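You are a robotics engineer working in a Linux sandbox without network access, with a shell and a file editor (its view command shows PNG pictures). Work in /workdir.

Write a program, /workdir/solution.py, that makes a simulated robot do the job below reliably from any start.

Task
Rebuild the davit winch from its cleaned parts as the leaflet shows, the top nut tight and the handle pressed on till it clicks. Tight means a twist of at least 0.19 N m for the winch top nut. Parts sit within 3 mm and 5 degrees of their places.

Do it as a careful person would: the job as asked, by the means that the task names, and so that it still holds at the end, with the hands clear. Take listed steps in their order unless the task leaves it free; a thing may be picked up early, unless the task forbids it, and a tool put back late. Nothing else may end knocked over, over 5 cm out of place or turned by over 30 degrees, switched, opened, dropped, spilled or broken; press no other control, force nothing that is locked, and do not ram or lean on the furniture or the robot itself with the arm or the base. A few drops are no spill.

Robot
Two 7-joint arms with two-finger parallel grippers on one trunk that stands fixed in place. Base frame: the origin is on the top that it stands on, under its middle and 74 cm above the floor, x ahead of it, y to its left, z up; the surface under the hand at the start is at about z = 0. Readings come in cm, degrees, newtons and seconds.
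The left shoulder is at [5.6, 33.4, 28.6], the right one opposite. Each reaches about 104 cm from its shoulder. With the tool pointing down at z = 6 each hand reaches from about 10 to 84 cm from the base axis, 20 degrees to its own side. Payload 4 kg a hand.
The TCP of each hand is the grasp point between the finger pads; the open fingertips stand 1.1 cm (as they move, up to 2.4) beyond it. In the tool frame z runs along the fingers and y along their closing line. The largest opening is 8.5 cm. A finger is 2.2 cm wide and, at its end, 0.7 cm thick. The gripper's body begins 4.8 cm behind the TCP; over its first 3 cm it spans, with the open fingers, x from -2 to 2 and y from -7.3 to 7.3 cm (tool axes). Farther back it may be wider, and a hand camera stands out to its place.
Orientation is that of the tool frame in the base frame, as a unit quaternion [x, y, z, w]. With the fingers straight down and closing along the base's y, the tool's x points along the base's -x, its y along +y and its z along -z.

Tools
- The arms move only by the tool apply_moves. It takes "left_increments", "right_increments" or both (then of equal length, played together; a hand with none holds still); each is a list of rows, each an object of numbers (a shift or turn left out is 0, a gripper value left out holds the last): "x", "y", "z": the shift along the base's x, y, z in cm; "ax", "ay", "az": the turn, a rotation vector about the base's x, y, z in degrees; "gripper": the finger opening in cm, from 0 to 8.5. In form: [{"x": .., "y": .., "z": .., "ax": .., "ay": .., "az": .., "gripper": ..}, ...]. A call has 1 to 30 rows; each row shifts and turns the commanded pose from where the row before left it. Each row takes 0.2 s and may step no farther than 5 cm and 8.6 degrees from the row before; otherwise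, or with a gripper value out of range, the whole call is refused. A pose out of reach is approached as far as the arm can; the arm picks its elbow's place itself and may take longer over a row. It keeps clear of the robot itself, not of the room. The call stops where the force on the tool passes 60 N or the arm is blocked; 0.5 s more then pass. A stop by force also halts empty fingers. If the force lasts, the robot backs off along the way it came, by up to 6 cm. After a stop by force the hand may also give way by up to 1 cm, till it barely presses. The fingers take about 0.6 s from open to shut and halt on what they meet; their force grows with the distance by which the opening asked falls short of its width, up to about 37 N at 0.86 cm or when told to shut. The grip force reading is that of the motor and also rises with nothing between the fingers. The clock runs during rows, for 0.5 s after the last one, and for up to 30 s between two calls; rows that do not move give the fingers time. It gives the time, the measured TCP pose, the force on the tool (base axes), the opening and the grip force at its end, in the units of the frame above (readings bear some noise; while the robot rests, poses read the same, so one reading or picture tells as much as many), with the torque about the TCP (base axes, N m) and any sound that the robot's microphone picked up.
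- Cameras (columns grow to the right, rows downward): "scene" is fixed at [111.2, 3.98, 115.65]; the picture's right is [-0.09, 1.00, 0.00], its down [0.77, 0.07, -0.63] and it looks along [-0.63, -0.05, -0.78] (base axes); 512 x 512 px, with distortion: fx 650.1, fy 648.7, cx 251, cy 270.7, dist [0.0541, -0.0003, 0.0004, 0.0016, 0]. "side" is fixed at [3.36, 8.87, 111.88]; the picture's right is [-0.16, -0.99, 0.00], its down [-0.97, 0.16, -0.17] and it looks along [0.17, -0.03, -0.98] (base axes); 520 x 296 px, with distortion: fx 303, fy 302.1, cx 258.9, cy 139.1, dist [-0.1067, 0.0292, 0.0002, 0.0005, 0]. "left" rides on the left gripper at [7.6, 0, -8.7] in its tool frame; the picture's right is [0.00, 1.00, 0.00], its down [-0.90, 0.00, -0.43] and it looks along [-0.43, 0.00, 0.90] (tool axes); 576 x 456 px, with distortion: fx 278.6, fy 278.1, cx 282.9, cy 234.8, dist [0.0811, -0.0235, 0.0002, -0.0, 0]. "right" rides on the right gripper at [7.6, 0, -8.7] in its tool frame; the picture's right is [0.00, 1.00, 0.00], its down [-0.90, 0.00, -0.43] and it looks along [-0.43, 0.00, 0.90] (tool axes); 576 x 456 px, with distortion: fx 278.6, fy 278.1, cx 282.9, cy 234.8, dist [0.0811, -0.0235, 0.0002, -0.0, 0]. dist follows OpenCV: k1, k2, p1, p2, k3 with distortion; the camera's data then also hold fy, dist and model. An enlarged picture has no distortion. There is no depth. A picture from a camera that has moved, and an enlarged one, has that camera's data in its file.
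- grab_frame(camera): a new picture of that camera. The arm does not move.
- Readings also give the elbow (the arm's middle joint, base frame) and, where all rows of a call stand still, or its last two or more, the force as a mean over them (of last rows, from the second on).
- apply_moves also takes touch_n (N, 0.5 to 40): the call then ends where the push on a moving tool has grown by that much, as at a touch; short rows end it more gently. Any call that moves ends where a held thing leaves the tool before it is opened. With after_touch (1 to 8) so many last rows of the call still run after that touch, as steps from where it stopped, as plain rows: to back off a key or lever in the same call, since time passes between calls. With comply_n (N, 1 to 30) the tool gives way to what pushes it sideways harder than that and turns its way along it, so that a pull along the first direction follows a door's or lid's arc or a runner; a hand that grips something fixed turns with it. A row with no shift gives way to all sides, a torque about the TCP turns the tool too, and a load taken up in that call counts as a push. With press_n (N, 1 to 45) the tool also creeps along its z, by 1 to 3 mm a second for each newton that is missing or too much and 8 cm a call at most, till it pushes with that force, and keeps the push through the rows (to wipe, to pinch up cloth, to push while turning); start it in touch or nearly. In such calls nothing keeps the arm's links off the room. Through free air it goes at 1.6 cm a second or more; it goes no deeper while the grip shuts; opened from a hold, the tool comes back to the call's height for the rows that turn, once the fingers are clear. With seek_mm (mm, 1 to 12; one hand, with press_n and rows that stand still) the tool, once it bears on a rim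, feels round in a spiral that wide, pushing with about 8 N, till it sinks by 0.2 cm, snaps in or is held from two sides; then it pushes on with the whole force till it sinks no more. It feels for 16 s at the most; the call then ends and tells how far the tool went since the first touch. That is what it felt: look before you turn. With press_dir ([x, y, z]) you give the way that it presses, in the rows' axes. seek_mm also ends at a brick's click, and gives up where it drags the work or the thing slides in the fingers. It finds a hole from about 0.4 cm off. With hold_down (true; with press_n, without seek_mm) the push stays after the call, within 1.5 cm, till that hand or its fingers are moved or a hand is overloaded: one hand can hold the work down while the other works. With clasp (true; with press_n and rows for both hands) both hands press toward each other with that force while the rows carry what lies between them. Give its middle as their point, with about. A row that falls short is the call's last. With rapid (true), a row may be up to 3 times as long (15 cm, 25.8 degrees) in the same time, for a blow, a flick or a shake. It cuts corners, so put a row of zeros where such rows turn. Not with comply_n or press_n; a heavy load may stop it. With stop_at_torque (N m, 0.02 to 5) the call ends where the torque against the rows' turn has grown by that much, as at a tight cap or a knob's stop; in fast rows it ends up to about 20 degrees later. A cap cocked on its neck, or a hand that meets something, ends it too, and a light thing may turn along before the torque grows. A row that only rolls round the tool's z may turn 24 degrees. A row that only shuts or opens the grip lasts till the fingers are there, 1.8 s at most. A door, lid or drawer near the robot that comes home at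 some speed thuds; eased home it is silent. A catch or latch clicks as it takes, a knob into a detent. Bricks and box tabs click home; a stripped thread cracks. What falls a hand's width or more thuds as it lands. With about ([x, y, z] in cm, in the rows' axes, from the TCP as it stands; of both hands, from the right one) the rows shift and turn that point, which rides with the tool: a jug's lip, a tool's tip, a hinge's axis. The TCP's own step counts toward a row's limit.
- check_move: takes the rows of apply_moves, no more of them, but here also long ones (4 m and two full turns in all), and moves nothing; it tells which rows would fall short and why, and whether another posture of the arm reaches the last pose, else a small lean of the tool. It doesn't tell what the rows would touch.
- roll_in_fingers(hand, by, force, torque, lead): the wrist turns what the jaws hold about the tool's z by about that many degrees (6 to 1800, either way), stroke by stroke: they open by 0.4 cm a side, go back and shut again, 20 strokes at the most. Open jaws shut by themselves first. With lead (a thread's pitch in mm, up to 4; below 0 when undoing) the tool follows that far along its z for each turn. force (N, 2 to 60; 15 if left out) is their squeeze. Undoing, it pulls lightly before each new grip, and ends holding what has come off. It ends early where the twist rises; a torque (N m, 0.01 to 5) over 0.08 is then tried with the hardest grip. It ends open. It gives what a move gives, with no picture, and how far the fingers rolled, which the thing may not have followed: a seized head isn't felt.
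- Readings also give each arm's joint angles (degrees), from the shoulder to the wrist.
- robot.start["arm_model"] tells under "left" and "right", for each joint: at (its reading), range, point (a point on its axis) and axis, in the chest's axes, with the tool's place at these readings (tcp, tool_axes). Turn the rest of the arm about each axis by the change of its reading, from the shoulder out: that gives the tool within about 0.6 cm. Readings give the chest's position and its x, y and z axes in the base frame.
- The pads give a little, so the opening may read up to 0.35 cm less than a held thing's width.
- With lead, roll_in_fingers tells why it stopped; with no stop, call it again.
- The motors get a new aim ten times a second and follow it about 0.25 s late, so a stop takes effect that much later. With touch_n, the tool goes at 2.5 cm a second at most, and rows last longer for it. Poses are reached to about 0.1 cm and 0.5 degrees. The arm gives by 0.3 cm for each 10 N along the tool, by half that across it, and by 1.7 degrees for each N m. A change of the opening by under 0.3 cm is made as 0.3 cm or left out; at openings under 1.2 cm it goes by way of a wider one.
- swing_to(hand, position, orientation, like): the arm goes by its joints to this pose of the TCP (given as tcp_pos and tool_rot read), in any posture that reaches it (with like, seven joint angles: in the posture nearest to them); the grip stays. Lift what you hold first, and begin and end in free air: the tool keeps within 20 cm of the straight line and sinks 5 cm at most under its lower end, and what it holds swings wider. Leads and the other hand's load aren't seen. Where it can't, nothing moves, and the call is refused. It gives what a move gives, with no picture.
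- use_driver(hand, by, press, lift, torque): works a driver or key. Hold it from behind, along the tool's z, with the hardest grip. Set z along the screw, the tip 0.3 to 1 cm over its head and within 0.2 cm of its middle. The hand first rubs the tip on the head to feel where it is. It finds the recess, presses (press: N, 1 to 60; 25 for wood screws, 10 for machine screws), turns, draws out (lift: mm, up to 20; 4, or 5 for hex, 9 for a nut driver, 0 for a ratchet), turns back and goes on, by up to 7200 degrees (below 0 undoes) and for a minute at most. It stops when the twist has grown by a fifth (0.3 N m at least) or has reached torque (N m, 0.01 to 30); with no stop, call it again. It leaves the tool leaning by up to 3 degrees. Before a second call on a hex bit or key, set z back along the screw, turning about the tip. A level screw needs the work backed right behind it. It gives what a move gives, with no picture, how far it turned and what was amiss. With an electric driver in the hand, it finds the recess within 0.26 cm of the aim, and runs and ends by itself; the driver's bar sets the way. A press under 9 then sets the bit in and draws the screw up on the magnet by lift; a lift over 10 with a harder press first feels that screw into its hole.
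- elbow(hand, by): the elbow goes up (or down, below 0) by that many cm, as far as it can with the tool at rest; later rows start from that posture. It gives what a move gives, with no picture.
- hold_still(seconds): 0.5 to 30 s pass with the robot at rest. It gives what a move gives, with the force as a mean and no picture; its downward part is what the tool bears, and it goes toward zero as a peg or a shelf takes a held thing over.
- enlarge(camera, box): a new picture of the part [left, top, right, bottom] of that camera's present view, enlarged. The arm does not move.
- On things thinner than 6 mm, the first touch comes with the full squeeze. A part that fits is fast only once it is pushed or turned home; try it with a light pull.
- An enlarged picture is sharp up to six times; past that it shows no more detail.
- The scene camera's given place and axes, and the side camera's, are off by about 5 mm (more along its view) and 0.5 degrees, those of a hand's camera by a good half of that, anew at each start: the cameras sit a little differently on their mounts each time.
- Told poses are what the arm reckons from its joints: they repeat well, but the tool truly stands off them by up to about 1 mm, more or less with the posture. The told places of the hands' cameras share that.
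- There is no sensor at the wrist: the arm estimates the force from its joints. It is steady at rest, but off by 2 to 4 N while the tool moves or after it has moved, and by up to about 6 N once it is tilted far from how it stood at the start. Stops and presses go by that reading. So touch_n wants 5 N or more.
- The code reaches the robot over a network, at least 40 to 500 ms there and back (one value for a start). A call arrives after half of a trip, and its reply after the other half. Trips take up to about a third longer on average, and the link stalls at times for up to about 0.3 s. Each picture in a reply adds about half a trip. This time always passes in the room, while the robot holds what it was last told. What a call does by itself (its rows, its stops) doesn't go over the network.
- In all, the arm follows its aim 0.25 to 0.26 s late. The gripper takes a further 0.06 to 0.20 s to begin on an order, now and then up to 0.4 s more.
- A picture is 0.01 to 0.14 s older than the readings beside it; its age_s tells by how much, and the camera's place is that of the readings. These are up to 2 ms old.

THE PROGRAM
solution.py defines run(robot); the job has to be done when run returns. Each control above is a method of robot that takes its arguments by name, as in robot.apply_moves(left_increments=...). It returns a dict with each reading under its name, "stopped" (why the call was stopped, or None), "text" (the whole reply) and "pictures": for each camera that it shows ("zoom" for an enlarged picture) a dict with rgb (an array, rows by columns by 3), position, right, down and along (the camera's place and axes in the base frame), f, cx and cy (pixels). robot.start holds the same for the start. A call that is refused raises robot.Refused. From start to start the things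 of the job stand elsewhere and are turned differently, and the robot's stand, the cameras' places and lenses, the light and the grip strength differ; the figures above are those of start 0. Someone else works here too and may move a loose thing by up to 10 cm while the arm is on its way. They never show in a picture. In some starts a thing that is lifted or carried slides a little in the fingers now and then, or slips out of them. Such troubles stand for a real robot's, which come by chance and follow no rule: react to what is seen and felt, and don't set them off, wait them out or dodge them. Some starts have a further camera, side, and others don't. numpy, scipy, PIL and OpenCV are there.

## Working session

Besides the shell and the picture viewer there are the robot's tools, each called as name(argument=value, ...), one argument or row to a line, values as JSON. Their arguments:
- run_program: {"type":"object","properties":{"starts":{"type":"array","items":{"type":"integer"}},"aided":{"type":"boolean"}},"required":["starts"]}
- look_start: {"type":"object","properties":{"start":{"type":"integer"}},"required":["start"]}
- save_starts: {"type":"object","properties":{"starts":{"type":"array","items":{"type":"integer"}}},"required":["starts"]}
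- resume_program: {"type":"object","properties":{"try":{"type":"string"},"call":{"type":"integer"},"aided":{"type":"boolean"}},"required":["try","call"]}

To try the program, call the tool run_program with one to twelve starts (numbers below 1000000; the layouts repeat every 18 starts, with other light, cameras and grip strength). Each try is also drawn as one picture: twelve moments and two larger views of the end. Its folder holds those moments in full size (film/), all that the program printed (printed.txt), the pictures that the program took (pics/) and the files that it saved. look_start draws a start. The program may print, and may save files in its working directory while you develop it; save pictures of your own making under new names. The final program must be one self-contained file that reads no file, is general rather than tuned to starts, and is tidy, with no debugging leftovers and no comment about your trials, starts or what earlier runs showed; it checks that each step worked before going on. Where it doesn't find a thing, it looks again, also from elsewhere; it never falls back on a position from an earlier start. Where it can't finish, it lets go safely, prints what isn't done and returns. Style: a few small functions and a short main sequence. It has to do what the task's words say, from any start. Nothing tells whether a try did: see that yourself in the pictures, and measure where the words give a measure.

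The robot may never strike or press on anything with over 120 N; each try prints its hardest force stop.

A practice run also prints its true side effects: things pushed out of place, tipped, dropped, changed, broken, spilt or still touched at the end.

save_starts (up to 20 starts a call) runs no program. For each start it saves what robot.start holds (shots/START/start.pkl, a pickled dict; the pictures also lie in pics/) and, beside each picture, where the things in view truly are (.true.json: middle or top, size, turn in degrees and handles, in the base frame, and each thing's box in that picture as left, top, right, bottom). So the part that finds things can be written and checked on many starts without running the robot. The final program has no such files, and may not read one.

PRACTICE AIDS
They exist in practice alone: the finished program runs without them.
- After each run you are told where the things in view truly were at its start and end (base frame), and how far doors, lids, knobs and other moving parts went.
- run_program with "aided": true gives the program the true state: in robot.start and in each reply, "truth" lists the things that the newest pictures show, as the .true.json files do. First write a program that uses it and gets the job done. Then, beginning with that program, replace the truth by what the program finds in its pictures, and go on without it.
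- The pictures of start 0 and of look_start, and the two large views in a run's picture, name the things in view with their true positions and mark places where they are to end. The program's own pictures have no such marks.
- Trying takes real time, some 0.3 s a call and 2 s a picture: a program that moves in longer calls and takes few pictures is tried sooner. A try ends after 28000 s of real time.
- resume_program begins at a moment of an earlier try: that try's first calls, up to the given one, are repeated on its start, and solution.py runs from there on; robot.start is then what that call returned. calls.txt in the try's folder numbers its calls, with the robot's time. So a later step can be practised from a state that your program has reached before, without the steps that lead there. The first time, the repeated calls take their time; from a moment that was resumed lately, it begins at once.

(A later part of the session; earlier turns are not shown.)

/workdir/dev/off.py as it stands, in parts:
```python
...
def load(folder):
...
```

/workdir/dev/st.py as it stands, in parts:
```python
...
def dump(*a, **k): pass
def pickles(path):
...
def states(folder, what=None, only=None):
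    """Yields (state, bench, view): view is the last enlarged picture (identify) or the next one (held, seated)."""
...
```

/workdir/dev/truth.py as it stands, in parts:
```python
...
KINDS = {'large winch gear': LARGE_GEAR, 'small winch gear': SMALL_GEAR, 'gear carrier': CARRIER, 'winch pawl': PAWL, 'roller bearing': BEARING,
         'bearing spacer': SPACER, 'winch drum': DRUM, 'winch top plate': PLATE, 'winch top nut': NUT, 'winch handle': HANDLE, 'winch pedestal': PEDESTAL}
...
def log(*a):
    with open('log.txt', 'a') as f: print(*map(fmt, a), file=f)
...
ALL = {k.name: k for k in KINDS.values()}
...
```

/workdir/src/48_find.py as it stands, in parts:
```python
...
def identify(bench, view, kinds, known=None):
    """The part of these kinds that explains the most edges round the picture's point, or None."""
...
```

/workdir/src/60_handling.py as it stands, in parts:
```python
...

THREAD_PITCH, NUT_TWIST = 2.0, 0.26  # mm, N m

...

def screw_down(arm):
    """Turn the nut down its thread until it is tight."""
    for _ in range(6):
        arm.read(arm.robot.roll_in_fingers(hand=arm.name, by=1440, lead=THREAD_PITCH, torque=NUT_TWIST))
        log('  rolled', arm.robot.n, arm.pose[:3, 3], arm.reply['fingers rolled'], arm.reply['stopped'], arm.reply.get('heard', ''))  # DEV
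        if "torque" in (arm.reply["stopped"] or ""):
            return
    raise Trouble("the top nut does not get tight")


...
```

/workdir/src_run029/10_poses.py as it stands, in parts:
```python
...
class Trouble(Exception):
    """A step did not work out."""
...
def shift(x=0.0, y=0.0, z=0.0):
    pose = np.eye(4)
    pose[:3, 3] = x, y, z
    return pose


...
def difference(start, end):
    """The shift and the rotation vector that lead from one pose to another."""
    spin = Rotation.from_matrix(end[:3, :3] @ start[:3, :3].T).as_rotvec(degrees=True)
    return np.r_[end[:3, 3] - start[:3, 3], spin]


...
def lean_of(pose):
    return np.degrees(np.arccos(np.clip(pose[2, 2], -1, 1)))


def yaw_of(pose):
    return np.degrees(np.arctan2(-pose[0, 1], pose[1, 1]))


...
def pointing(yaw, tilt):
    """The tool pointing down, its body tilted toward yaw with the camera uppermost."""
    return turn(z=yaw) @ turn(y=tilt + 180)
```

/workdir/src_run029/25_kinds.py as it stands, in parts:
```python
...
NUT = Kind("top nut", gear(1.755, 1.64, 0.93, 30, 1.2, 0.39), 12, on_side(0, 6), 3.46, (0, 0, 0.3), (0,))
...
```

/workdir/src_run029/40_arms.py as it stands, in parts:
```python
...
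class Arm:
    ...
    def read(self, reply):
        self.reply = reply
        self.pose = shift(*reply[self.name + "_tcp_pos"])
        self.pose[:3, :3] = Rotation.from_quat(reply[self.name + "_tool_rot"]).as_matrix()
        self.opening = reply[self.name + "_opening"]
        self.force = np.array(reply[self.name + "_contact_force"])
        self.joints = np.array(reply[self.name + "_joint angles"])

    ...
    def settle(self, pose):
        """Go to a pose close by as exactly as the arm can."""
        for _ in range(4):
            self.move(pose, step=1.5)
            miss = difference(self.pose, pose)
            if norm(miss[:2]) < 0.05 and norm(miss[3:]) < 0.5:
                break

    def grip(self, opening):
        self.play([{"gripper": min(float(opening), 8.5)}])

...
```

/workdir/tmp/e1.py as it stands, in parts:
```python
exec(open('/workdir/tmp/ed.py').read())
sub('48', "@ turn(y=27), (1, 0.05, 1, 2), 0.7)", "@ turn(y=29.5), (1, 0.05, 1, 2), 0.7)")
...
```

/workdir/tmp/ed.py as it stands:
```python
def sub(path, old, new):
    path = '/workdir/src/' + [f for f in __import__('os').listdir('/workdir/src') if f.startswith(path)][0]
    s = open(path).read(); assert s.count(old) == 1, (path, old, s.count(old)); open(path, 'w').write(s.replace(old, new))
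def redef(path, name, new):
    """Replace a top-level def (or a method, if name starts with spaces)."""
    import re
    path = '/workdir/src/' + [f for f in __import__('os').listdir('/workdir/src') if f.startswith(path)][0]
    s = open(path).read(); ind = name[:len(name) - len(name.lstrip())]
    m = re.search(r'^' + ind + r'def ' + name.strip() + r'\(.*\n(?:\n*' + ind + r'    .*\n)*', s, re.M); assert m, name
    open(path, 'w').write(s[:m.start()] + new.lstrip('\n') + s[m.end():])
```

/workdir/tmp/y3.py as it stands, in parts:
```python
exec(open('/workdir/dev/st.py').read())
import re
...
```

```bash
cd /workdir && grep -h -B1 -A0 "rolled" runs/02[238]*/log.txt | grep -v "^    play" | cut -c1-170; cat > tmp/z1.py <<'EOF'
exec(open('/workdir/dev/st.py').read())
calls = list(pickles('/workdir/runs/028_start64/rec.pkl'))
for n in range(674, 680):
    print(n, calls[n][0], {k: v for k, v in calls[n][1].items() if 'incr' not in k}); print('   ', calls[n][2].get('text', '')[:900].replace('\n', ' | '))
EOF
python3 tmp/z1.py
```

```text
  lowered [-0.07  0.01 -0.04 -0.09 -0.08 -0.17] [-3.2 -0.2  3.9]
  rolled 597 [35.68  1.46 17.18] 970.00 None 
  rolled 598 [35.59  1.42 16.77] 720.00 None 
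  rolled 599 [35.64  1.41 16.53] 501.00 the twist at the wrist rose to the torque asked for 
--
  lowered [-0.02 -0.03 -0.05  0.07 -0.21  0.21] [-1.5  0.1  4.9]
  rolled 647 [35.57  1.41 17.53] 820.00 None 
  rolled 648 [35.52  1.44 17.  ] 720.00 None 
  rolled 649 [35.5   1.42 16.68] 681.00 the twist at the wrist rose to the torque asked for 
--
  lowered [ 0.03  0.03 -0.04 -0.04 -0.08  0.18] [-2.2  0.8  3.7]
  rolled 454 [35.54  1.33 17.36] 980.00 None 
  rolled 455 [35.51  1.37 16.86] 720.00 None 
  rolled 456 [35.54  1.36 16.58] 501.00 the twist at the wrist rose to the torque asked for 
--
  lowered [ 0.    0.02 -0.09  0.41 -0.2   0.03] [-0.7  0.2  3.9]
  rolled 692 [35.68  6.48 17.44] 710.00 None 
  rolled 693 [35.68  6.55 16.96] 710.00 None 
  rolled 694 [35.74  6.6  16.43] 720.00 None 
  rolled 695 [35.62  6.54 16.41] 71.00 the twist at the wrist rose to the torque asked for 
--
  lowered [-0.04 -0.07 -0.03  0.49  0.16 -0.25] [-1.  -2.4  4.1]
  rolled 534 [35.57  1.44 17.41] 890.00 None 
  rolled 535 [35.57  1.42 17.02] 720.00 None 
  rolled 536 [35.6   1.44 16.77] 579.00 the twist at the wrist rose to the torque asked for 
--
  lowered [-0.   -0.01 -0.06 -0.29 -0.08 -0.16] [-0.5  0.2  4.1]
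  rolled 489 [35.59  1.33 17.52] 900.00 None 
  rolled 490 [35.61  1.37 17.18] 720.00 None 
  rolled 491 [35.63  1.34 16.92] 579.00 the twist at the wrist rose to the torque asked for 
--
  lowered [-0.01  0.01 -0.06 -0.18 -0.09  0.05] [ 0.1 -1.4  4.8]
  rolled 520 [35.61 -8.63 17.57] 920.00 None 
  rolled 521 [35.59 -8.57 17.19] 720.00 None 
  rolled 522 [35.57 -8.57 16.81] 553.00 the twist at the wrist rose to the torque asked for 
--
  lowered [-0.02 -0.09 -0.03  0.2   0.21 -0.03] [ 0.5 -1.6  4.6]
  rolled 552 [35.57 -8.64 17.62] 970.00 None 
  rolled 553 [35.6  -8.6  17.21] 720.00 None 
  rolled 554 [35.63 -8.61 16.97] 501.00 the twist at the wrist rose to the torque asked for 
--
  lowered [ 0.01  0.01 -0.12  0.11  0.02  0.05] [1.1 0.5 4.2]
  rolled 437 [35.64  1.39 17.36] 850.00 None 
  rolled 438 [35.65  1.38 16.96] 720.00 None 
  rolled 439 [35.57  1.41 16.69] 630.00 the twist at the wrist rose to the torque asked for 
--
  lowered [ 0.    0.1  -0.04  0.2  -0.05  0.21] [-0.9  2.3  6.4]
  rolled 544 [30.59 -8.61 17.43] 1030.00 None 
  rolled 545 [30.55 -8.62 16.95] 770.00 None 
  rolled 546 [30.58 -8.62 16.74] 398.00 the twist at the wrist rose to the torque asked for 
--
  lowered [-0.01 -0.09 -0.07 -0.    0.09  0.11] [2.1 0.4 4. ]
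  rolled 492 [35.63  1.4  17.46] 970.00 None 
  rolled 493 [35.55  1.4  17.13] 720.00 None 
  rolled 494 [35.56  1.4  16.83] 501.00 the twist at the wrist rose to the torque asked for 
--
  lowered [-0.03 -0.02 -0.06 -0.18  0.33  0.3 ] [-0.6 -1.8  5.7]
  rolled 567 [35.64  1.44 17.59] 900.00 None 
  rolled 568 [35.62  1.4  17.15] 720.00 None 
  rolled 569 [35.57  1.34 16.89] 578.00 the twist at the wrist rose to the torque asked for 
--
  lowered [ 0.02 -0.06 -0.03  0.18  0.22 -0.19] [1.6 1.1 3.2]
  rolled 675 [35.68  6.4  17.64] 820.00 None 
  rolled 676 [35.72  6.38 17.48] 710.00 None 
  rolled 677 [35.92  6.44 17.93] 540.00 the grip shut on nothing 
  rolled 678 [35.91  6.43 17.93] 2.00 the twist at the wrist rose to the torque asked for 
--
  lowered [-0.03 -0.02 -0.05  0.07 -0.19 -0.06] [-1.4 -2.   4.4]
  rolled 677 [35.05 -5.   17.5 ] 1030.00 None 
  rolled 678 [34.99 -5.03 16.99] 780.00 None 
  rolled 679 [34.99 -5.03 16.78] 373.00 the twist at the wrist rose to the torque asked for 
--
  lowered [-0.02  0.02 -0.05  0.01 -0.13  0.21] [-3.3 -0.2  4.1]
  rolled 503 [30.58 -3.58 17.54] 900.00 None 
  rolled 504 [30.62 -3.54 17.17] 710.00 None 
  rolled 505 [30.6  -3.5  16.92] 578.00 the twist at the wrist rose to the torque asked for 
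--
  lowered [ 0.05  0.02 -0.09 -0.15  0.13 -0.04] [-0.7  1.7  2.9]
  rolled 837 [35.71  1.43 17.48] 880.00 None 
  rolled 838 [35.57  1.39 17.03] 720.00 None 
  rolled 839 [35.67  1.41 16.76] 605.00 the twist at the wrist rose to the torque asked for 
674 apply_moves {'touch_n': 14}
    t: 1452.6 | left_tcp_pos: [19.87, 77.95, 35.92] | left_tool_rot: [1.0, -0.002, 0.001, 0.001] | left_contact_force: [0.5, 0.9, 0.4] | left_torque: [-0.1, 0.29, -0.19] | left_opening: 6.64 | left_grasp_force: 0.0 | left_joint angles: [66.6, -37.6, 102.2, 71.2, 36.9, 97.7, 44.5] | left_elbow: [-2.79, 56.61, 62.29] | right_tcp_pos: [35.65, 6.44, 18.02] | right_tool_rot: [0.866, -0.5, -0.004, 0.004] | right_contact_force: [1.6, 1.1, 3.2] | right_torque: [-0.45, 0.43, 0.22] | right_opening: 3.4 | right_grasp_force: 49.5 | right_joint angles: [91.9, 49.9, 75.3, 89.1, -48.8, 80.0, -72.2] | right_elbow: [5.9, -0.41, 55.21] | right joints allow a turn about the tool's z of: [120.0, -340.0] | chest position: [-0.01, 0.01, 28.6] | chest axes: [[1.0, 0.0, 0.0], [0.0, 1.0, 0.0], [0.0, 0.0, 1.0]]
675 roll_in_fingers {'hand': 'right', 'by': 1440, 'lead': 2.0, 'torque': 0.26}
    t: 1515.8 | left_tcp_pos: [19.88, 77.95, 35.92] | left_tool_rot: [1.0, -0.002, 0.001, 0.001] | left_contact_force: [0.5, 1.0, 0.1] | left_mean force: [0.45, 0.9, 0.08] | left_torque: [-0.14, 0.24, -0.2] | left_opening: 6.64 | left_grasp_force: 0.1 | left_joint angles: [66.6, -37.6, 102.1, 71.2, 36.9, 97.7, 44.5] | left_elbow: [-2.79, 56.61, 62.29] | right_tcp_pos: [35.68, 6.4, 17.64] | right_tool_rot: [-0.171, 0.985, 0.0, -0.004] | right_contact_force: [2.6, 1.1, -0.3] | right_mean force: [2.5, 0.97, -0.27] | right_torque: [-0.36, 0.38, -0.06] | right_opening: 5.08 | right_grasp_force: 0.0 | right_joint angles: [90.4, 47.0, 69.7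, 89.6, -45.1, 76.0, -175.2] | right_elbow: [6.7, -1.81, 56.9] | chest position: [-0.01, 0.01, 28.6] | chest axes: [[1.0, 0.0, 0.0], [0.0, 1.0, 0.0], [0.0, 0.0, 1.0]] | fingers rolled: 820.0 | strokes: 6
676 roll_in_fingers {'hand': 'right', 'by': 1440, 'lead': 2.0, 'torque': 0.26}
    t: 1575.5 | left_tcp_pos: [19.88, 77.95, 35.92] | left_tool_rot: [1.0, -0.002, 0.001, 0.001] | left_contact_force: [0.4, 0.9, 0.1] | left_mean force: [0.39, 0.93, 0.13] | left_torque: [-0.09, 0.24, -0.21] | left_opening: 6.64 | left_grasp_force: 0.1 | left_joint angles: [66.6, -37.7, 102.1, 71.2, 37.0, 97.7, 44.5] | left_elbow: [-2.81, 56.69, 62.3] | right_tcp_pos: [35.72, 6.38, 17.48] | right_tool_rot: [-0.254, 0.967, 0.007, 0.0] | right_contact_force: [0.7, 2.0, -1.0] | right_mean force: [0.7, 1.98, -0.85] | right_torque: [-0.41, 0.24, 0.03] | right_opening: 5.04 | right_grasp_force: 0.1 | right_joint angles: [82.8, 38.4, 50.7, 90.4, -32.5, 66.3, -175.4] | right_elbow: [10.09, -6.79, 61.29] | chest position: [-0.01, 0.01, 28.6] | chest axes: [[1.0, 0.0, 0.0], [0.0, 1.0, 0.0], [0.0, 0.0, 1.0]] | fingers rolled: 710.0 | strokes: 5
677 roll_in_fingers {'hand': 'right', 'by': 1440, 'lead': 2.0, 'torque': 0.26}
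    t: 1633.9 | left_tcp_pos: [19.88, 77.95, 35.92] | left_tool_rot: [1.0, -0.002, 0.001, 0.001] | left_contact_force: [0.5, 1.0, 0.4] | left_mean force: [0.33, 0.99, 0.31] | left_torque: [-0.08, 0.24, -0.18] | left_opening: 6.64 | left_grasp_force: 0.1 | left_joint angles: [66.6, -37.7, 102.0, 71.2, 37.0, 97.7, 44.4] | left_elbow: [-2.81, 56.69, 62.3] | right_tcp_pos: [35.92, 6.44, 17.93] | right_tool_rot: [0.97, 0.244, 0.005, -0.007] | right_contact_force: [1.2, 0.0, -0.5] | right_mean force: [1.69, 0.54, 0.63] | right_torque: [-0.23, 0.15, -0.04] | right_opening: 1.24 | right_grasp_force: 50.0 | right_joint angles: [54.4, 31.1, 2.9, 89.0, -2.0, 59.0, -22.6] | right_elbow: [19.07, -15.62, 64.59] | chest position: [-0.01, 0.01, 28.6] | chest axes: [[1.0, 0.0, 0.0], [0.0, 1.0, 0.0], [0.0, 0.0, 1.0]] | fingers rolled: 540.0 | strokes: 4 | stopped: the grip shut on nothing
678 roll_in_fingers {'hand': 'right', 'by': 1440, 'lead': 2.0, 'torque': 0.26}
    t: 1644.9 | left_tcp_pos: [19.88, 77.95, 35.92] | left_tool_rot: [1.0, -0.002, 0.001, 0.001] | left_contact_force: [0.3, 1.0, 0.2] | left_mean force: [0.27, 0.95, 0.28] | left_torque: [-0.08, 0.2, -0.22] | left_opening: 6.64 | left_grasp_force: 0.1 | left_joint angles: [66.6, -37.7, 102.0, 71.2, 37.0, 97.7, 44.4] | left_elbow: [-2.81, 56.69, 62.3] | right_tcp_pos: [35.91, 6.43, 17.93] | right_tool_rot: [0.984, 0.178, 0.004, -0.001] | right_contact_force: [1.5, 0.3, -1.6] | right_mean force: [1.46, 0.27, -1.57] | right_torque: [-0.06, 0.17, 0.15] | right_opening: 2.08 | right_grasp_force: 0.0 | right_joint angles: [55.8, 31.4, 4.7, 88.3, -2.6, 60.0, -30.0] | right_elbow: [18.78, -15.11, 64.49] | chest position: [-0.01, 0.01, 28.6] | chest axes: [[1.0, 0.0, 0.0], [0.0, 1.0, 0.0], [0.0, 0.0, 1.0]] | fingers rolled: 2.0 | strokes: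 2 | stopped: the twist at the wrist rose to the torque asked for
679 apply_moves {}
    t: 1646.0 | left_tcp_pos: [19.88, 77.95, 35.92] | left_tool_rot: [1.0, -0.002, 0.001, 0.001] | left_contact_force: [0.1, 0.9, 0.1] | left_mean force: [0.28, 0.94, 0.29] | left_torque: [-0.1, 0.16, -0.19] | left_opening: 6.64 | left_grasp_force: 0.1 | left_joint angles: [66.6, -37.7, 102.0, 71.2, 37.0, 97.7, 44.4] | left_elbow: [-2.81, 56.69, 62.3] | right_tcp_pos: [35.92, 6.43, 17.93] | right_tool_rot: [0.984, 0.178, 0.004, -0.001] | right_contact_force: [1.5, 0.3, -1.5] | right_mean force: [1.47, 0.3, -1.55] | right_torque: [-0.09, 0.16, 0.14] | right_opening: 4.28 | right_grasp_force: 0.1 | right_joint angles: [55.8, 31.4, 4.7, 88.3, -2.6, 60.0, -30.0] | right_elbow: [18.78, -15.11, 64.49] | right joints allow a turn about the tool's z of: [190.0, -260.0] | chest position: [-0.01, 0.01, 28.6] | chest axes: [[1.0, 0.0, 0.0], [0.0, 1.0, 0.0], [0.0, 0.0, 1.0]]
```

```bash
cd /workdir; cat > tmp/z1.py <<'EOF'
exec(open('/workdir/dev/st.py').read())
import glob
for d in sorted(glob.glob('/workdir/runs/02[38]*')):
    try: calls = list(pickles(d + '/rec.pkl'))
    except Exception as e: print(d, e); continue
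    print(d)
    for n, c in enumerate(calls):
        if c[0] == 'roll_in_fingers':
            h = c[1]['hand']; o = c[2]
            print('  ', n, h, o['t'], o[h + '_tcp_pos'], 'open', o[h + '_opening'], 'tq', o[h + '_torque'], o['fingers rolled'], o['strokes'], o['stopped'], o.get('heard'), [k for k in o if not k.startswith(('left', 'right', 'chest'))] if o['stopped'] else '', o[h + '_joint angles'])
EOF
python3 tmp/z1.py | cut -c1-330; ls runs/028_start64; cat runs/028_start64/printed.txt
```

```text
/workdir/runs/023_start54
   520 right 1173.7 [35.61, -8.63, 17.57] open 5.0 tq [0.35, 0.05, -0.06] 920.0 6 None None  [91.5, 45.3, 88.2, 111.5, -48.2, 74.2, -175.2]
   521 right 1235.3 [35.59, -8.57, 17.19] open 5.0 tq [0.04, -0.07, -0.14] 720.0 5 None None  [91.7, 46.0, 87.9, 111.5, -48.2, 73.8, -175.3]
   522 right 1300.2 [35.57, -8.57, 16.81] open 4.91 tq [0.38, 0.12, 0.0] 553.0 6 the twist at the wrist rose to the torque asked for None ['stopped', 'text', 't', 'fingers rolled', 'strokes', 'truth', 'pictures'] [70.4, 23.6, 41.9, 110.9, -19.4, 53.3, -63.5]
/workdir/runs/023_start56
   552 right 1184.6 [35.57, -8.64, 17.62] open 4.91 tq [-0.01, 0.3, 0.03] 970.0 6 None None  [92.0, 46.3, 89.8, 111.9, -49.2, 75.0, -174.9]
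   553 right 1246.2 [35.6, -8.6, 17.21] open 4.91 tq [-0.07, 0.3, 0.05] 720.0 5 None None  [91.6, 46.7, 88.8, 111.4, -48.8, 74.8, -175.5]
   554 right 1300.8 [35.63, -8.61, 16.97] open 4.91 tq [-0.12, 0.24, -0.02] 501.0 5 the twist at the wrist rose to the torque asked for None ['stopped', 'text', 't', 'fingers rolled', 'strokes', 'truth', 'pictures'] [81.3, 28.2, 60.0, 111.9, -30.2, 56.9, -117.1]
/workdir/runs/023_start57
   437 right 950.2 [35.64, 1.39, 17.36] open 5.04 tq [-0.26, 0.03, 0.06] 850.0 6 None None  [90.0, 42.5, 70.0, 98.1, -42.7, 71.2, -174.9]
   438 right 1011.7 [35.65, 1.38, 16.96] open 5.0 tq [-0.27, -0.04, 0.11] 720.0 5 None None  [89.8, 42.6, 69.3, 98.4, -42.7, 70.3, -175.4]
   439 right 1079.4 [35.57, 1.41, 16.69] open 4.92 tq [-0.3, 0.17, 0.04] 630.0 6 the twist at the wrist rose to the torque asked for None ['stopped', 'text', 't', 'fingers rolled', 'strokes', 'truth', 'pictures'] [66.9, 29.1, 26.8, 98.2, -16.2, 56.4, -66.3]
/workdir/runs/023_start59 [Errno 2] No such file or directory: '/workdir/runs/023_start59/rec.pkl'
/workdir/runs/023_start62 [Errno 2] No such file or directory: '/workdir/runs/023_start62/rec.pkl'
/workdir/runs/023_start66
   492 right 1156.5 [35.63, 1.4, 17.46] open 4.99 tq [-0.26, -0.03, -0.03] 970.0 6 None None  [90.5, 42.4, 70.4, 98.3, -42.7, 70.8, -175.4]
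   493 right 1217.9 [35.55, 1.4, 17.13] open 4.93 tq [-0.05, 0.33, 0.09] 720.0 5 None None  [91.2, 42.8, 70.6, 98.8, -42.7, 70.0, -175.4]
   494 right 1272.3 [35.56, 1.4, 16.83] open 4.93 tq [-0.43, 0.09, -0.07] 501.0 5 the twist at the wrist rose to the torque asked for None ['stopped', 'text', 't', 'fingers rolled', 'strokes', 'truth', 'pictures'] [75.9, 31.2, 40.0, 98.6, -22.8, 58.3, -106.9]
/workdir/runs/028_start61
   567 right 1149.3 [35.64, 1.44, 17.59] open 5.01 tq [-0.08, -0.07, 0.01] 900.0 6 None None  [91.8, 44.5, 73.8, 97.9, -44.6, 73.0, -175.5]
   568 right 1210.8 [35.62, 1.4, 17.15] open 4.92 tq [-0.25, 0.05, 0.06] 720.0 5 None None  [92.0, 44.5, 73.4, 98.7, -44.8, 71.8, -175.6]
   569 right 1277.2 [35.57, 1.34, 16.89] open 4.92 tq [0.23, 0.15, 0.13] 578.0 6 the twist at the wrist rose to the torque asked for None ['stopped', 'text', 't', 'fingers rolled', 'strokes', 'pictures'] [60.2, 27.6, 15.9, 98.3, -8.7, 54.8, -15.9]
/workdir/runs/028_start63
/workdir/runs/028_start64
   675 right 1515.8 [35.68, 6.4, 17.64] open 5.08 tq [-0.36, 0.38, -0.06] 820.0 6 None None  [90.4, 47.0, 69.7, 89.6, -45.1, 76.0, -175.2]
   676 right 1575.5 [35.72, 6.38, 17.48] open 5.04 tq [-0.41, 0.24, 0.03] 710.0 5 None None  [82.8, 38.4, 50.7, 90.4, -32.5, 66.3, -175.4]
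   677 right 1633.9 [35.92, 6.44, 17.93] open 1.24 tq [-0.23, 0.15, -0.04] 540.0 4 the grip shut on nothing None ['stopped', 'text', 't', 'fingers rolled', 'strokes', 'pictures'] [54.4, 31.1, 2.9, 89.0, -2.0, 59.0, -22.6]
   678 right 1644.9 [35.91, 6.43, 17.93] open 2.08 tq [-0.06, 0.17, 0.15] 2.0 2 the twist at the wrist rose to the torque asked for None ['stopped', 'text', 't', 'fingers rolled', 'strokes', 'pictures'] [55.8, 31.4, 4.7, 88.3, -2.6, 60.0, -30.0]
/workdir/runs/028_start65
   677 right 1310.8 [35.05, -5.0, 17.5] open 4.99 tq [0.05, 0.07, 0.0] 1030.0 6 None None  [61.2, 22.6, 23.9, 106.4, -11.5, 53.8, -149.7]
   678 right 1374.8 [34.99, -5.03, 16.99] open 4.93 tq [0.08, -0.05, 0.01] 780.0 5 None None  [92.7, 41.2, 79.0, 109.0, -44.7, 68.3, -175.3]
   679 right 1426.2 [34.99, -5.03, 16.78] open 4.93 tq [-0.17, 0.17, 0.21] 373.0 5 the twist at the wrist rose to the torque asked for None ['stopped', 'text', 't', 'fingers rolled', 'strokes', 'pictures'] [69.1, 24.0, 34.9, 108.4, -17.6, 52.4, -59.7]
/workdir/runs/028_start67
   503 left 992.6 [30.58, -3.58, 17.54] open 5.01 tq [0.18, -0.29, -0.2] 900.0 6 None None  [14.4, 49.2, -75.9, 97.8, 50.0, 74.2, 175.3]
   504 left 1052.6 [30.62, -3.54, 17.17] open 4.91 tq [-0.32, -0.54, 0.04] 710.0 5 None None  [14.6, 46.3, -71.4, 98.6, 46.5, 69.9, 168.8]
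   505 left 1117.7 [30.6, -3.5, 16.92] open 4.91 tq [-0.32, -0.24, -0.26] 578.0 6 the twist at the wrist rose to the torque asked for None ['stopped', 'text', 't', 'fingers rolled', 'strokes', 'pictures'] [38.7, 28.1, -24.5, 100.0, 13.7, 53.9, 18.4]
/workdir/runs/028_start80
   837 right 1626.3 [35.71, 1.43, 17.48] open 5.08 tq [-0.01, 0.25, -0.07] 880.0 6 None None  [88.2, 38.8, 63.0, 98.0, -36.8, 66.6, -175.6]
   838 right 1687.1 [35.57, 1.39, 17.03] open 5.08 tq [-0.11, 0.18, 0.13] 720.0 5 None None  [87.5, 38.4, 61.8, 98.7, -36.9, 65.6, -175.2]
   839 right 1753.4 [35.67, 1.41, 16.76] open 5.11 tq [-0.16, 0.01, -0.1] 605.0 6 the twist at the wrist rose to the torque asked for None ['stopped', 'text', 't', 'fingers rolled', 'strokes', 'pictures'] [58.6, 28.0, 13.6, 97.7, -7.4, 55.2, -45.3]
calls.txt
film
film.png
log.txt
pics
printed.txt
rec.pkl
rec.pkl1
rec.pkl2
solution.py
state.pkl
The winch is rebuilt: the top nut is tight and the handle has clicked.
```

```bash
cd /workdir && cat > tmp/e2.py <<'EOF'
exec(open('/workdir/tmp/ed.py').read())
redef('60', 'screw_down', '''
def screw_down(arm, seat):
    """Turn the nut down its thread until a fresh grip with the full twist moves it no more.

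    After each stroke the hand goes back, and is set level with the nut again.
    """
    tool, lowest = arm.pose, (seat @ inv(arm.load.pose))[2, 3] + 0.1
    for _ in range(30):
        arm.read(arm.robot.roll_in_fingers(hand=arm.name, by=STROKE, lead=THREAD_PITCH, torque=NUT_TWIST))
        log('  rolled', arm.robot.n, arm.reply['t'], difference(tool, arm.pose), arm.opening, arm.joints, arm.reply['fingers rolled'], arm.reply['strokes'], arm.reply['stopped'], arm.reply.get('heard', ''))  # DEV
        rolled = arm.reply["fingers rolled"]
        if "torque" in (arm.reply["stopped"] or "") and rolled < 20 and arm.opening > NUT.width:
            return
        back = np.clip(arm.side * arm.joints[6] + STROKE / 2, 0, 175)
        tool = shift(*tool[:2, 3], max(lowest, tool[2, 3] - rolled * THREAD_PITCH / 3600)) @ pointing(yaw_of(arm.pose) + back, 0)
        arm.grip(NUT.width + 1.5)
        arm.settle(tool)
    raise Trouble("the top nut does not get tight")
''')
sub('60', "            screw_down(arm)\n", "            screw_down(arm, seat)\n")
sub('60', "THREAD_PITCH, NUT_TWIST = 2.0, 0.26  # mm, N m", "THREAD_PITCH, NUT_TWIST, STROKE = 2.0, 0.26, 170  # mm, N m, degrees")
EOF
python3 tmp/e2.py; cat tmp/test_leaf.py; ls tmp/test_*
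```

```text
def run(robot):
    robot = Rec(robot)
    bench = Bench(robot)
    get_bearings(bench)
    print([l for l in open('log.txt') if l.startswith(('leaflet','SWING','SHORT'))])
tmp/test_behind.py
tmp/test_branch.py
tmp/test_leaf.py
tmp/test_plate.py
```

```bash
cd /workdir && cat tmp/test_plate.py; cat tmp/u4.py; grep -v '^    play' runs/028_start65/log.txt | grep -n -B8 -A12 "reject 415" | cut -c1-250
```

```text
def run(robot):
    robot = Rec(robot)
    bench = Bench(robot)
    get_bearings(bench)
    survey(bench, SMALL_KINDS + BIG_KINDS, apply(bench.base, (0, 40, 0)))
    bench.step = STEPS[12]
    bench.step = replace(STEPS[12]); STEPS[12] = bench.step
    for k in range(5):
        try:
            part = bench.loose(PLATE)[0]
            if k % 2 == 0:
                plan = Planner(bench, part).aside()
                log_plan(bench, plan)
                arm = bench.use(plan.arm)
                arm.travel(HOVER @ plan.hold.tool, plan.hold.tool)
                look_again(bench, arm, part)
                plan = Planner(bench, part).aside()
                arm.travel(HOVER @ plan.hold.tool, plan.hold.tool)
                pick_up(plan)
                print('picked aside', arm.opening, plan.hold.tool[:3, 3], 180 - lean_of(plan.hold.tool))
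                set_down(arm, plan.goal @ plan.grasp)
            else:
                plan = approach(bench)
                arm = plan.arm
                pick_up(plan)
                print('picked', plan.direct, arm.opening, plan.hold.tool[:3, 3])
                line_up(bench, arm, plan.goal)
                print('held', arm.load.pose[:3, 3], lean_of(arm.pose @ arm.load.pose))
                set_down(arm, shift(0, 3 * k) @ arm.load.origin)
        except Trouble as t:
            print('trouble', t); recover(bench)
exec(open('/workdir/dev/st.py').read())
for a in sys.argv[1:]:
    f,*only=a.split(':')
    for s,b,v in states(f,'identify',[int(x) for x in only]):
        t=time.time(); identify(b,v,[ALL[k] for k in s['kinds']],b.parts[s['known']] if s['known'] is not None else None)
132-  found 394 spacer 0.59 [35.02 -4.98  9.87] lean 0 yaw 0 None | spacer:0.59 spacer:0.58 spacerL:0.24 ev 11.87
133-RESULT 394 spacer [ 0.11 -0.05  0.01  0.05 -0.06 15.16] None
134-PLAN direct bearing right 1.25 [33.03 32.43  2.5 ] tilt 26 w 3.52 yaw -72 -75 [34.92 -4.94 13.99] call 394 t 768.80
135-  found 398 bearing 0.82 [33.14 32.33  2.49] lean 0 yaw -176 None | bearing:0.82 bearing:0.81 bearingL:0.31 ev 14.38
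136-  gripped 3.47 3.52
137-TROUBLE the bearing is not in the fingers call 404
138-  reject 413 top nut 0.34 [34.79 29.56  2.94] lean 90 yaw 109 None | top nutL:0.34 large gL:0.29 large gL:0.29 large g:0.15 top nut:0.13 small g:0.12 bearing:0.19 pawl:0.27 spacer:0.26 ev 5.76
139-  reject 414 pawl 0.30 [52.58 30.97  0.49] lean 89 yaw -177 None | pawlL:0.34 pawlL:0.12 spacerL:0.20 spacer:0.04 large g:0.04 top nut:0.04 bearing:0.05 small g:0.04 pawl:0.06 ev 0.85
140:  reject 415 top nut 0.35 [34.67 29.9   2.94] lean 90 yaw 109 None | bearingL:0.66 top nutL:0.35 top nutL:0.35 large g:0.13 top nut:0.15 small g:0.14 bearing:0.20 pawl:0.26 spacer:0.22 ev 6.37
141-  reject 416 pawl 0.16 [35.8  37.47  0.74] lean 100 yaw -124 None | pawlL:0.16 pawlL:0.14 spacerL:0.16 large g:0.06 spacer:0.04 top nut:0.05 bearing:0.04 small g:0.06 pawl:0.08 ev -0.32
142-  reject 417 pawl 0.09 [32.5  35.25  0.94] lean 21 yaw 116 None | pawlL:0.13 pawlL:0.10 pawl:0.08 spacer:0.04 large g:0.08 top nut:0.06 bearing:0.04 small g:0.05 ev -0.51
143-  reject 418 spacer 0.32 [25.61 33.22  3.03] lean 75 yaw 166 None | spacerL:0.06 pawlL:0.12 spacerL:0.09 large g:0.02 spacer:0.04 top nut:0.03 bearing:0.04 small g:0.03 pawl:0.06 ev 0.57
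144-  found 437 pawl 0.41 [ 52.62 -43.44   0.76] lean 101 yaw 51 None | pawlL:0.22 pawlL:0.16 bearingL:0.17 large g:0.07 spacer:0.08 top nut:0.07 bearing:0.06 small g:0.08 pawl:0.11 ev 1.78
145-  reject 438 pawl 0.21 [ 30.29 -46.44   0.6 ] lean 102 yaw -50 None | pawlL:0.18 pawlL:0.17 spacerL:0.14 large g:0.05 top nut:0.04 spacer:0.08 small g:0.05 bearing:0.06 pawl:0.11 ev 0.12
146-  reject 439 pawl 0.24 [ 37.57 -46.39   0.58] lean 99 yaw -38 None | pawlL:0.23 bearingL:0.17 pawlL:0.15 large g:0.06 spacer:0.07 top nut:0.05 bearing:0.06 small g:0.05 pawl:0.11 ev 0.30
147-  reject 440 pawl 0.21 [ 49.25 -47.23   0.48] lean 90 yaw 179 None | pawlL:0.21 pawlL:0.20 bearingL:0.16 large g:0.04 spacer:0.06 bearing:0.05 top nut:0.06 small g:0.08 pawl:0.09 ev 0.05
148-  reject 445 spacer 0.20 [ 18.59 -42.9    2.86] lean 91 yaw 177 None | spacerL:0.22 pawlL:0.17 spacerL:0.19 large g:0.04 spacer:0.05 top nut:0.04 bearing:0.05 small g:0.03 pawl:0.06 ev -0.01
149-  reject 446 spacer 0.19 [ 28.53 -48.83   1.67] lean 90 yaw -90 None | spacerL:0.19 pawlL:0.16 spacerL:0.18 spacer:0.05 large g:0.05 top nut:0.05 bearing:0.06 small g:0.04 pawl:0.09 ev -0.10
150-TROUBLE no bearing is within reach call 446
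151-  found 451 spacer 0.47 [ 19.65 -41.58   3.  ] lean 78 yaw -90 None | pawlL:0.20 spacerL:0.31 spacerL:0.23 large g:0.05 spacer:0.05 top nut:0.05 bearing:0.05 small g:0.03 pawl:0.07 ev 2.40
152-  reject 452 pawl 0.32 [ 27.25 -46.7    0.48] lean 90 yaw 180 None | pawlL:0.32 spacerL:0.19 pawlL:0.19 large g:0.05 spacer:0.08 top nut:0.06 small g:0.05 bearing:0.09 pawl:0.11 ev 0.89
```

```bash
cd /workdir && cat > tmp/z2.py <<'EOF'
# collect all candidates of the open-ended identify calls
exec(open('/workdir/dev/st.py').read())
import glob, os
rows = []
def log_found(bench, view, point, resting, found, part):
    truth = [(KINDS[t['name']].name, np.array(t['centre']), t['tilt']) for t in bench.robot.last.get('truth', []) if t['name'] in KINDS]
    rows.append((cur, bench.robot.n, point, [(e, e / (p.support - 0.2), p.support, p.kind.name, p.middle, lean_of(p.pose)) for e, p in found], truth))
for d in sys.argv[2:]:
    cur = os.path.basename(d)
    if not os.path.exists(d + '/rec.pkl'): continue
    for s, b, v in states(cur, 'identify'):
        if len(s['kinds']) > 1: identify(b, v, [ALL[k] for k in s['kinds']])
pickle.dump(rows, open(sys.argv[1], 'wb')); print(len(rows))
EOF
export OMP_NUM_THREADS=1; (timeout 560 python3 tmp/z2.py tmp/c1.pkl runs/022* > tmp/o1.txt 2>&1 &) ; timeout 560 python3 tmp/z2.py tmp/c2.pkl runs/023* runs/028_start6[345] | tail -3; sleep 5; cat tmp/o1.txt | tail -3
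```

```text
191
102
```

```bash
cd /workdir && cat > tmp/z3.py <<'EOF'
import pickle, numpy as np
np.set_printoptions(precision=1, suppress=True)
rows = pickle.load(open('tmp/c1.pkl','rb')) + pickle.load(open('tmp/c2.pkl','rb'))
def old(c):
    p = max(c, key=lambda x: x[0], default=None); return p if p and p[2] > .4 else None
def new(c):
    return max([x for x in c if x[2] > .4], key=lambda x: x[0], default=None)
def say(p, truth):
    if not p: return 'None'
    t = min(truth, key=lambda t: np.linalg.norm(t[1] - p[4])) if truth else None
    return f'{p[3]} {p[2]:.2f} ev {p[0]:.1f} lean {p[5]:.0f} {p[4]} ' + ('?' if not t else 'OK' if t[0] == p[3] and np.linalg.norm(t[1] - p[4]) < .6 else f'WRONG({t[0]} {np.linalg.norm(t[1] - p[4]):.1f})')
for run, n, point, c, truth in rows:
    a, b = old(c), new(c)
    if a is not b: print(run, n, say(a, truth), '->', say(b, truth), '| top', say(max(c, key=lambda x: x[0]), truth))
print('--- weak or wrong accepted')
for run, n, point, c, truth in rows:
    a = old(c)
    if a and (a[2] < .55 or 'WRONG' in say(a, truth)): print(run, n, say(a, truth))
EOF
python3 tmp/z3.py
```

```text
028_start65 413 None -> pawl 0.59 ev 3.3 lean 90 [34.  30.8  1.7] ? | top top nut 0.34 ev 5.8 lean 90 [34.8 29.6  2.9] ?
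028_start65 415 None -> bearing 0.66 ev 6.3 lean 90 [34.6 30.2  3. ] ? | top top nut 0.35 ev 6.4 lean 90 [34.7 29.9  2.9] ?
--- weak or wrong accepted
022_start55 355 pawl 0.50 ev 1.6 lean 90 [13.4 29.2  0.5] OK
022_start55 383 pawl 0.41 ev 1.6 lean 90 [12.4 29.7  0.5] OK
023_start54 48 pawl 0.49 ev 1.8 lean 90 [30.  28.2  1.7] OK
023_start54 76 pawl 0.44 ev 2.3 lean 97 [ 25.5 -26.4   2. ] WRONG(handle 5.5)
023_start66 50 pawl 0.53 ev 1.8 lean 90 [37.  10.7  1.7] OK
028_start63 49 spacer 0.50 ev 4.4 lean 102 [54.  28.2  1.8] ?
028_start64 48 large gear 0.48 ev 9.6 lean 0 [30.8 36.5  1.9] ?
```

```bash
cd /workdir && cat tmp/x3.py; OMP_NUM_THREADS=1 python3 tmp/x3.py 028_start65:412:413:415; grep -v '^    play' runs/028_start65/log.txt | sed -n '150,215p' | cut -c1-150
```

```text
import sys,pickle,cv2,numpy as np
def pickles(path):
    import os
    for k in range(99):
        name = path + (str(k) if k else '')
        if k and not os.path.exists(name): return
        with open(name, 'rb') as f:
            while True:
                try: yield pickle.load(f)
                except EOFError: break
ims=[]
for a in sys.argv[1:]:
    r,*ns=a.split(':'); ns=list(map(int,ns))
    for n,(name,kw,o) in enumerate(pickles(f'/workdir/runs/{r}/rec.pkl')):
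        if n in ns:
            p=o['pictures'].get('zoom') or list(o['pictures'].values())[0]
            im=cv2.imdecode(p['rgb'],1)[...,::-1].copy(); im=cv2.resize(im,(640,507))
            im=(255*(im/255)**0.7).astype(np.uint8)
            cv2.putText(im,f'{r[-2:]}:{n}',(5,20),0,.7,(0,255,255),2); ims.append(im)
ims+= [np.zeros_like(ims[0])]*(-len(ims)%2)
cv2.imwrite('/workdir/tmp/a.png',np.vstack([np.hstack(ims[i:i+2]) for i in range(0,len(ims),2)]))
TROUBLE no bearing is within reach call 446
  found 451 spacer 0.47 [ 19.65 -41.58   3.  ] lean 78 yaw -90 None | pawlL:0.20 spacerL:0.31 spacerL:0.23 large g:0.05 spacer:0.05 top nut:0.05 beari
  reject 452 pawl 0.32 [ 27.25 -46.7    0.48] lean 90 yaw 180 None | pawlL:0.32 spacerL:0.19 pawlL:0.19 large g:0.05 spacer:0.08 top nut:0.06 small g:
  reject 453 bearing 0.27 [ 25.24 -46.84   1.75] lean 90 yaw 89 None | pawlL:0.24 bearingL:0.27 pawlL:0.20 large g:0.05 spacer:0.07 bearing:0.08 top n
  reject 454 bearing 0.17 [ 31.99 -46.83   1.79] lean 93 yaw 11 None | bearingL:0.16 pawlL:0.14 pawlL:0.11 large g:0.04 spacer:0.07 top nut:0.05 small
  reject 455 pawl 0.21 [ 29.96 -47.18   0.48] lean 90 yaw -179 None | pawlL:0.21 pawlL:0.17 spacerL:0.17 large g:0.05 spacer:0.05 top nut:0.05 bearing
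  reject 460 pawl 0.29 [ 16.74 -45.08   0.72] lean 110 yaw 118 None | pawlL:0.18 spacerL:0.26 pawlL:0.15 large g:0.07 top nut:0.07 bearing:0.07 spacer
  reject 465 pawl 0.21 [ 49.21 -47.24   0.57] lean 97 yaw 152 None | pawlL:0.21 pawlL:0.20 bearingL:0.17 large g:0.05 spacer:0.05 bearing:0.05 top nut
  reject 466 pawl 0.22 [ 37.53 -46.47   0.48] lean 90 yaw 0 None | pawlL:0.22 bearingL:0.18 pawlL:0.17 large g:0.06 spacer:0.06 bearing:0.05 top nut:0
  reject 467 bearing 0.20 [ 28.23 -46.69   2.07] lean 109 yaw -85 None | pawlL:0.17 pawlL:0.15 bearingL:0.14 spacer:0.08 top nut:0.07 large g:0.04 sma
  reject 468 pawl 0.14 [ 54.41 -52.83   0.7 ] lean 0 yaw -9 None | spacerL:0.33 spacerL:0.50 pawlL:0.20 large g:0.06 top nut:0.06 spacer:0.07 small g:
  reject 469 pawl 0.23 [ 49.27 -47.25   0.48] lean 90 yaw -180 None | pawlL:0.23 spacerL:0.17 pawlL:0.19 large g:0.05 spacer:0.06 bearing:0.05 top nut
  reject 470 spacer 0.27 [ 49.44 -51.33   1.74] lean 95 yaw 97 None | pawlL:0.28 pawlL:0.28 spacerL:0.18 large g:0.06 spacer:0.05 top nut:0.07 bearing
  reject 471 pawl 0.17 [ 30.39 -47.3    0.48] lean 90 yaw 2 None | pawlL:0.17 pawlL:0.17 spacerL:0.12 large g:0.06 spacer:0.07 top nut:0.07 bearing:0.
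  reject 472 pawl 0.27 [ 37.57 -46.44   0.55] lean 98 yaw -36 None | pawlL:0.24 spacerL:0.19 pawlL:0.17 large g:0.06 spacer:0.07 top nut:0.04 bearing:
  reject 473 pawl 0.18 [ 37.44 -52.84   0.7 ] lean 0 yaw -171 None | pawlL:0.37 spacerL:0.28 bearingL:0.25 large g:0.06 spacer:0.09 top nut:0.08 beari
  reject 474 pawl 0.23 [ 49.46 -52.47   0.83] lean 95 yaw 172 None | pawlL:0.23 bearingL:0.17 pawlL:0.22 large g:0.07 spacer:0.07 top nut:0.07 bearing
  found 489 bearing 0.75 [34.62 30.15  2.95] lean 90 yaw 179 None | bearingL:0.75 bearingL:0.75 large gL:0.32 large g:0.13 spacer:0.24 top nut:0.13 sm
PLAN aside bearing left 4.19 [34.62 30.15  2.95] tilt 10 w 3.52 yaw 111 30 [32.54 23.92  4.23] call 489 t 957.90
  found 493 bearing 0.68 [34.55 30.2   2.95] lean 90 yaw -179 None | bearingL:0.68 bearingL:0.68 bearingL:0.45 bearing:0.14 ev 7.59
  gripped 3.53 3.52
PLAN direct bearing left 1.13 [31.73 23.36  2.42] tilt 60 w 3.52 yaw 30 45 [35.93 -3.92 13.55] call 507 t 992.70
  found 511 bearing 0.75 [31.96 23.49  2.52] lean 0 yaw -2 None | bearing:0.75 bearing:0.74 bearingL:0.36 ev 12.64
  gripped 3.47 3.52
  held 521 bearing 0.67 [-0.02 -0.04  0.02 -0.22  0.32 -0.03] None
  base [ 0.12 -0.09  0.   -0.02 -0.01 -0.07] 0.41
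  lowered [ 0.03 -0.05  0.1  -0.09  0.05 -0.17] [-1.1  1.3  4. ]
  found 528 bearing 0.84 [35.05 -5.03 12.01] lean 0 yaw -165 None | bearing:0.84 bearing:0.84 bearingL:0.39 ev 11.49
RESULT 528 bearing [   0.13   -0.1     0.05   -0.08   -0.07 -179.62] None
PLAN direct drum left 1.51 [ 42.44 -24.03   6.4 ] tilt 0 w 5.80 yaw 28 30 [34.92 -4.92 13.89] call 528 t 1019.70
  found 532 drum 0.63 [ 42.51 -23.96   6.5 ] lean 0 yaw -180 None | drum:0.63 drum:0.62 ev 24.87
  gripped 5.74 5.80
SWING left 0 [34.93 -4.93 28.87] [ 57.1  66.7 -32.7   1.2  32.5 112.2  91.9] [52.82 24.07 -0.   79.18  0.25 76.87 97.58] left hand would fall short: r
UNWIND left [ 23.1   6.2  -8.7  64.5   1.2 109.7  23.4]
LOST the drum is not in the fingers call 549 [34.84 -4.92 28.95]
  reject 555 drum 0.14 [31.82 -7.05  8.39] lean 0 yaw 2 None | drum:0.14 drum:0.13 drum:0.09 ev -2.58
TROUBLE the drum is not where it should be call 555
  found 569 drum 0.47 [34.93 15.88  6.43] lean 0 yaw 177 None | drum:0.47 ev 16.28
PLAN direct drum right 6.08 [34.93 15.88  6.43] tilt 0 w 5.80 yaw 177 180 [34.92 -4.92 13.89] call 587 t 1102.90
  found 591 drum 0.58 [35.1 15.8  6.4] lean 0 yaw -176 None | drum:0.58 drum:0.58 ev 21.91
  gripped 5.77 5.80
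  held 604 drum 0.74 [ 0.03  0.06 -0.01  0.27  0.01  0.1 ] None
  base [ 0.16 -0.08  0.01  0.   -0.    0.42] 0.72
  lowered [ 0.04  0.07 -0.04  0.12 -0.    0.08] [-2.6 -1.4  5. ]
  found 613 drum 0.65 [35.11 -5.01  8.39] lean 0 yaw -4 None | drum:0.65 drum:0.64 ev 23.86
RESULT 613 drum [  0.19  -0.08  -0.01  -0.07  -0.1  176.81] None
PLAN direct top plate right 1.29 [ 44.95 -37.02   2.29] tilt 0 w 5.20 yaw 165 165 [34.92 -4.92 16.12] call 613 t 1140.80
  found 617 top plate 0.76 [ 44.98 -37.01   2.31] lean 0 yaw 0 None | top pla:0.76 top pla:0.76 ev 17.63
  gripped 5.05 5.20
  held 630 top plate 0.60 [ 0.02  0.   -0.05  0.28 -0.17 -0.49] None
  base [ 0.12 -0.12  0.01  0.    0.    0.27] 0.57
  lowered [-0.03 -0.01 -0.24  0.05  0.12  0.36] [ 0.7 -0.3  0.7]
  found 639 top plate 0.82 [34.97 -5.07 13.89] lean 0 yaw 1 None | top pla:0.82 top pla:0.06 top pla:0.05 ev 15.80
RESULT 639 top plate [ 0.06 -0.14  0.01 -0.04 -0.07  0.96] None
PLAN direct top nut right 2.79 [ 55.28 -30.8    0.61] tilt 0 w 3.46 yaw 31 12 [34.92 -4.92 17.97] call 639 t 1173.40
  found 643 top nut 0.69 [ 55.33 -30.82   0.63] lean 0 yaw -173 None | top nut:0.69 top nut:0.69 top nutL:0.14 ev 13.08
  gripped 3.32 3.46
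TROUBLE the top nut is not in the fingers call 649
  reject 656 spacer 0.32 [ 45.   -36.27   3.78] lean 90 yaw -154 None | spacerL:0.32 bearingL:0.30 bearingL:0.26 large g:0.09 top nut:0.12 small g:0.1
  found 657 top nut 0.71 [ 54.88 -30.35   0.61] lean 0 yaw -172 None | top nut:0.71 spacerL:0.26 pawlL:0.25 large g:0.10 spacer:0.13 small g:0.09 bear
PLAN direct top nut right 6.17 [ 54.88 -30.35   0.61] tilt 0 w 3.46 yaw 20 12 [34.92 -4.92 17.97] call 657 t 1202.60
  found 661 top nut 0.69 [ 54.9  -30.35   0.62] lean 0 yaw -172 None | top nut:0.69 top nut:0.69 top nutL:0.15 ev 13.09
  gripped 3.32 3.46
  held 672 top nut 0.65 [-0.01 -0.05  0.01  0.13 -0.03 -0.24] None
  base [ 0.11 -0.13  0.02 -0.01 -0.01  0.32] 0.35
  lowered [-0.03 -0.02 -0.05  0.07 -0.19 -0.06] [-1.4 -2.   4.4]
```

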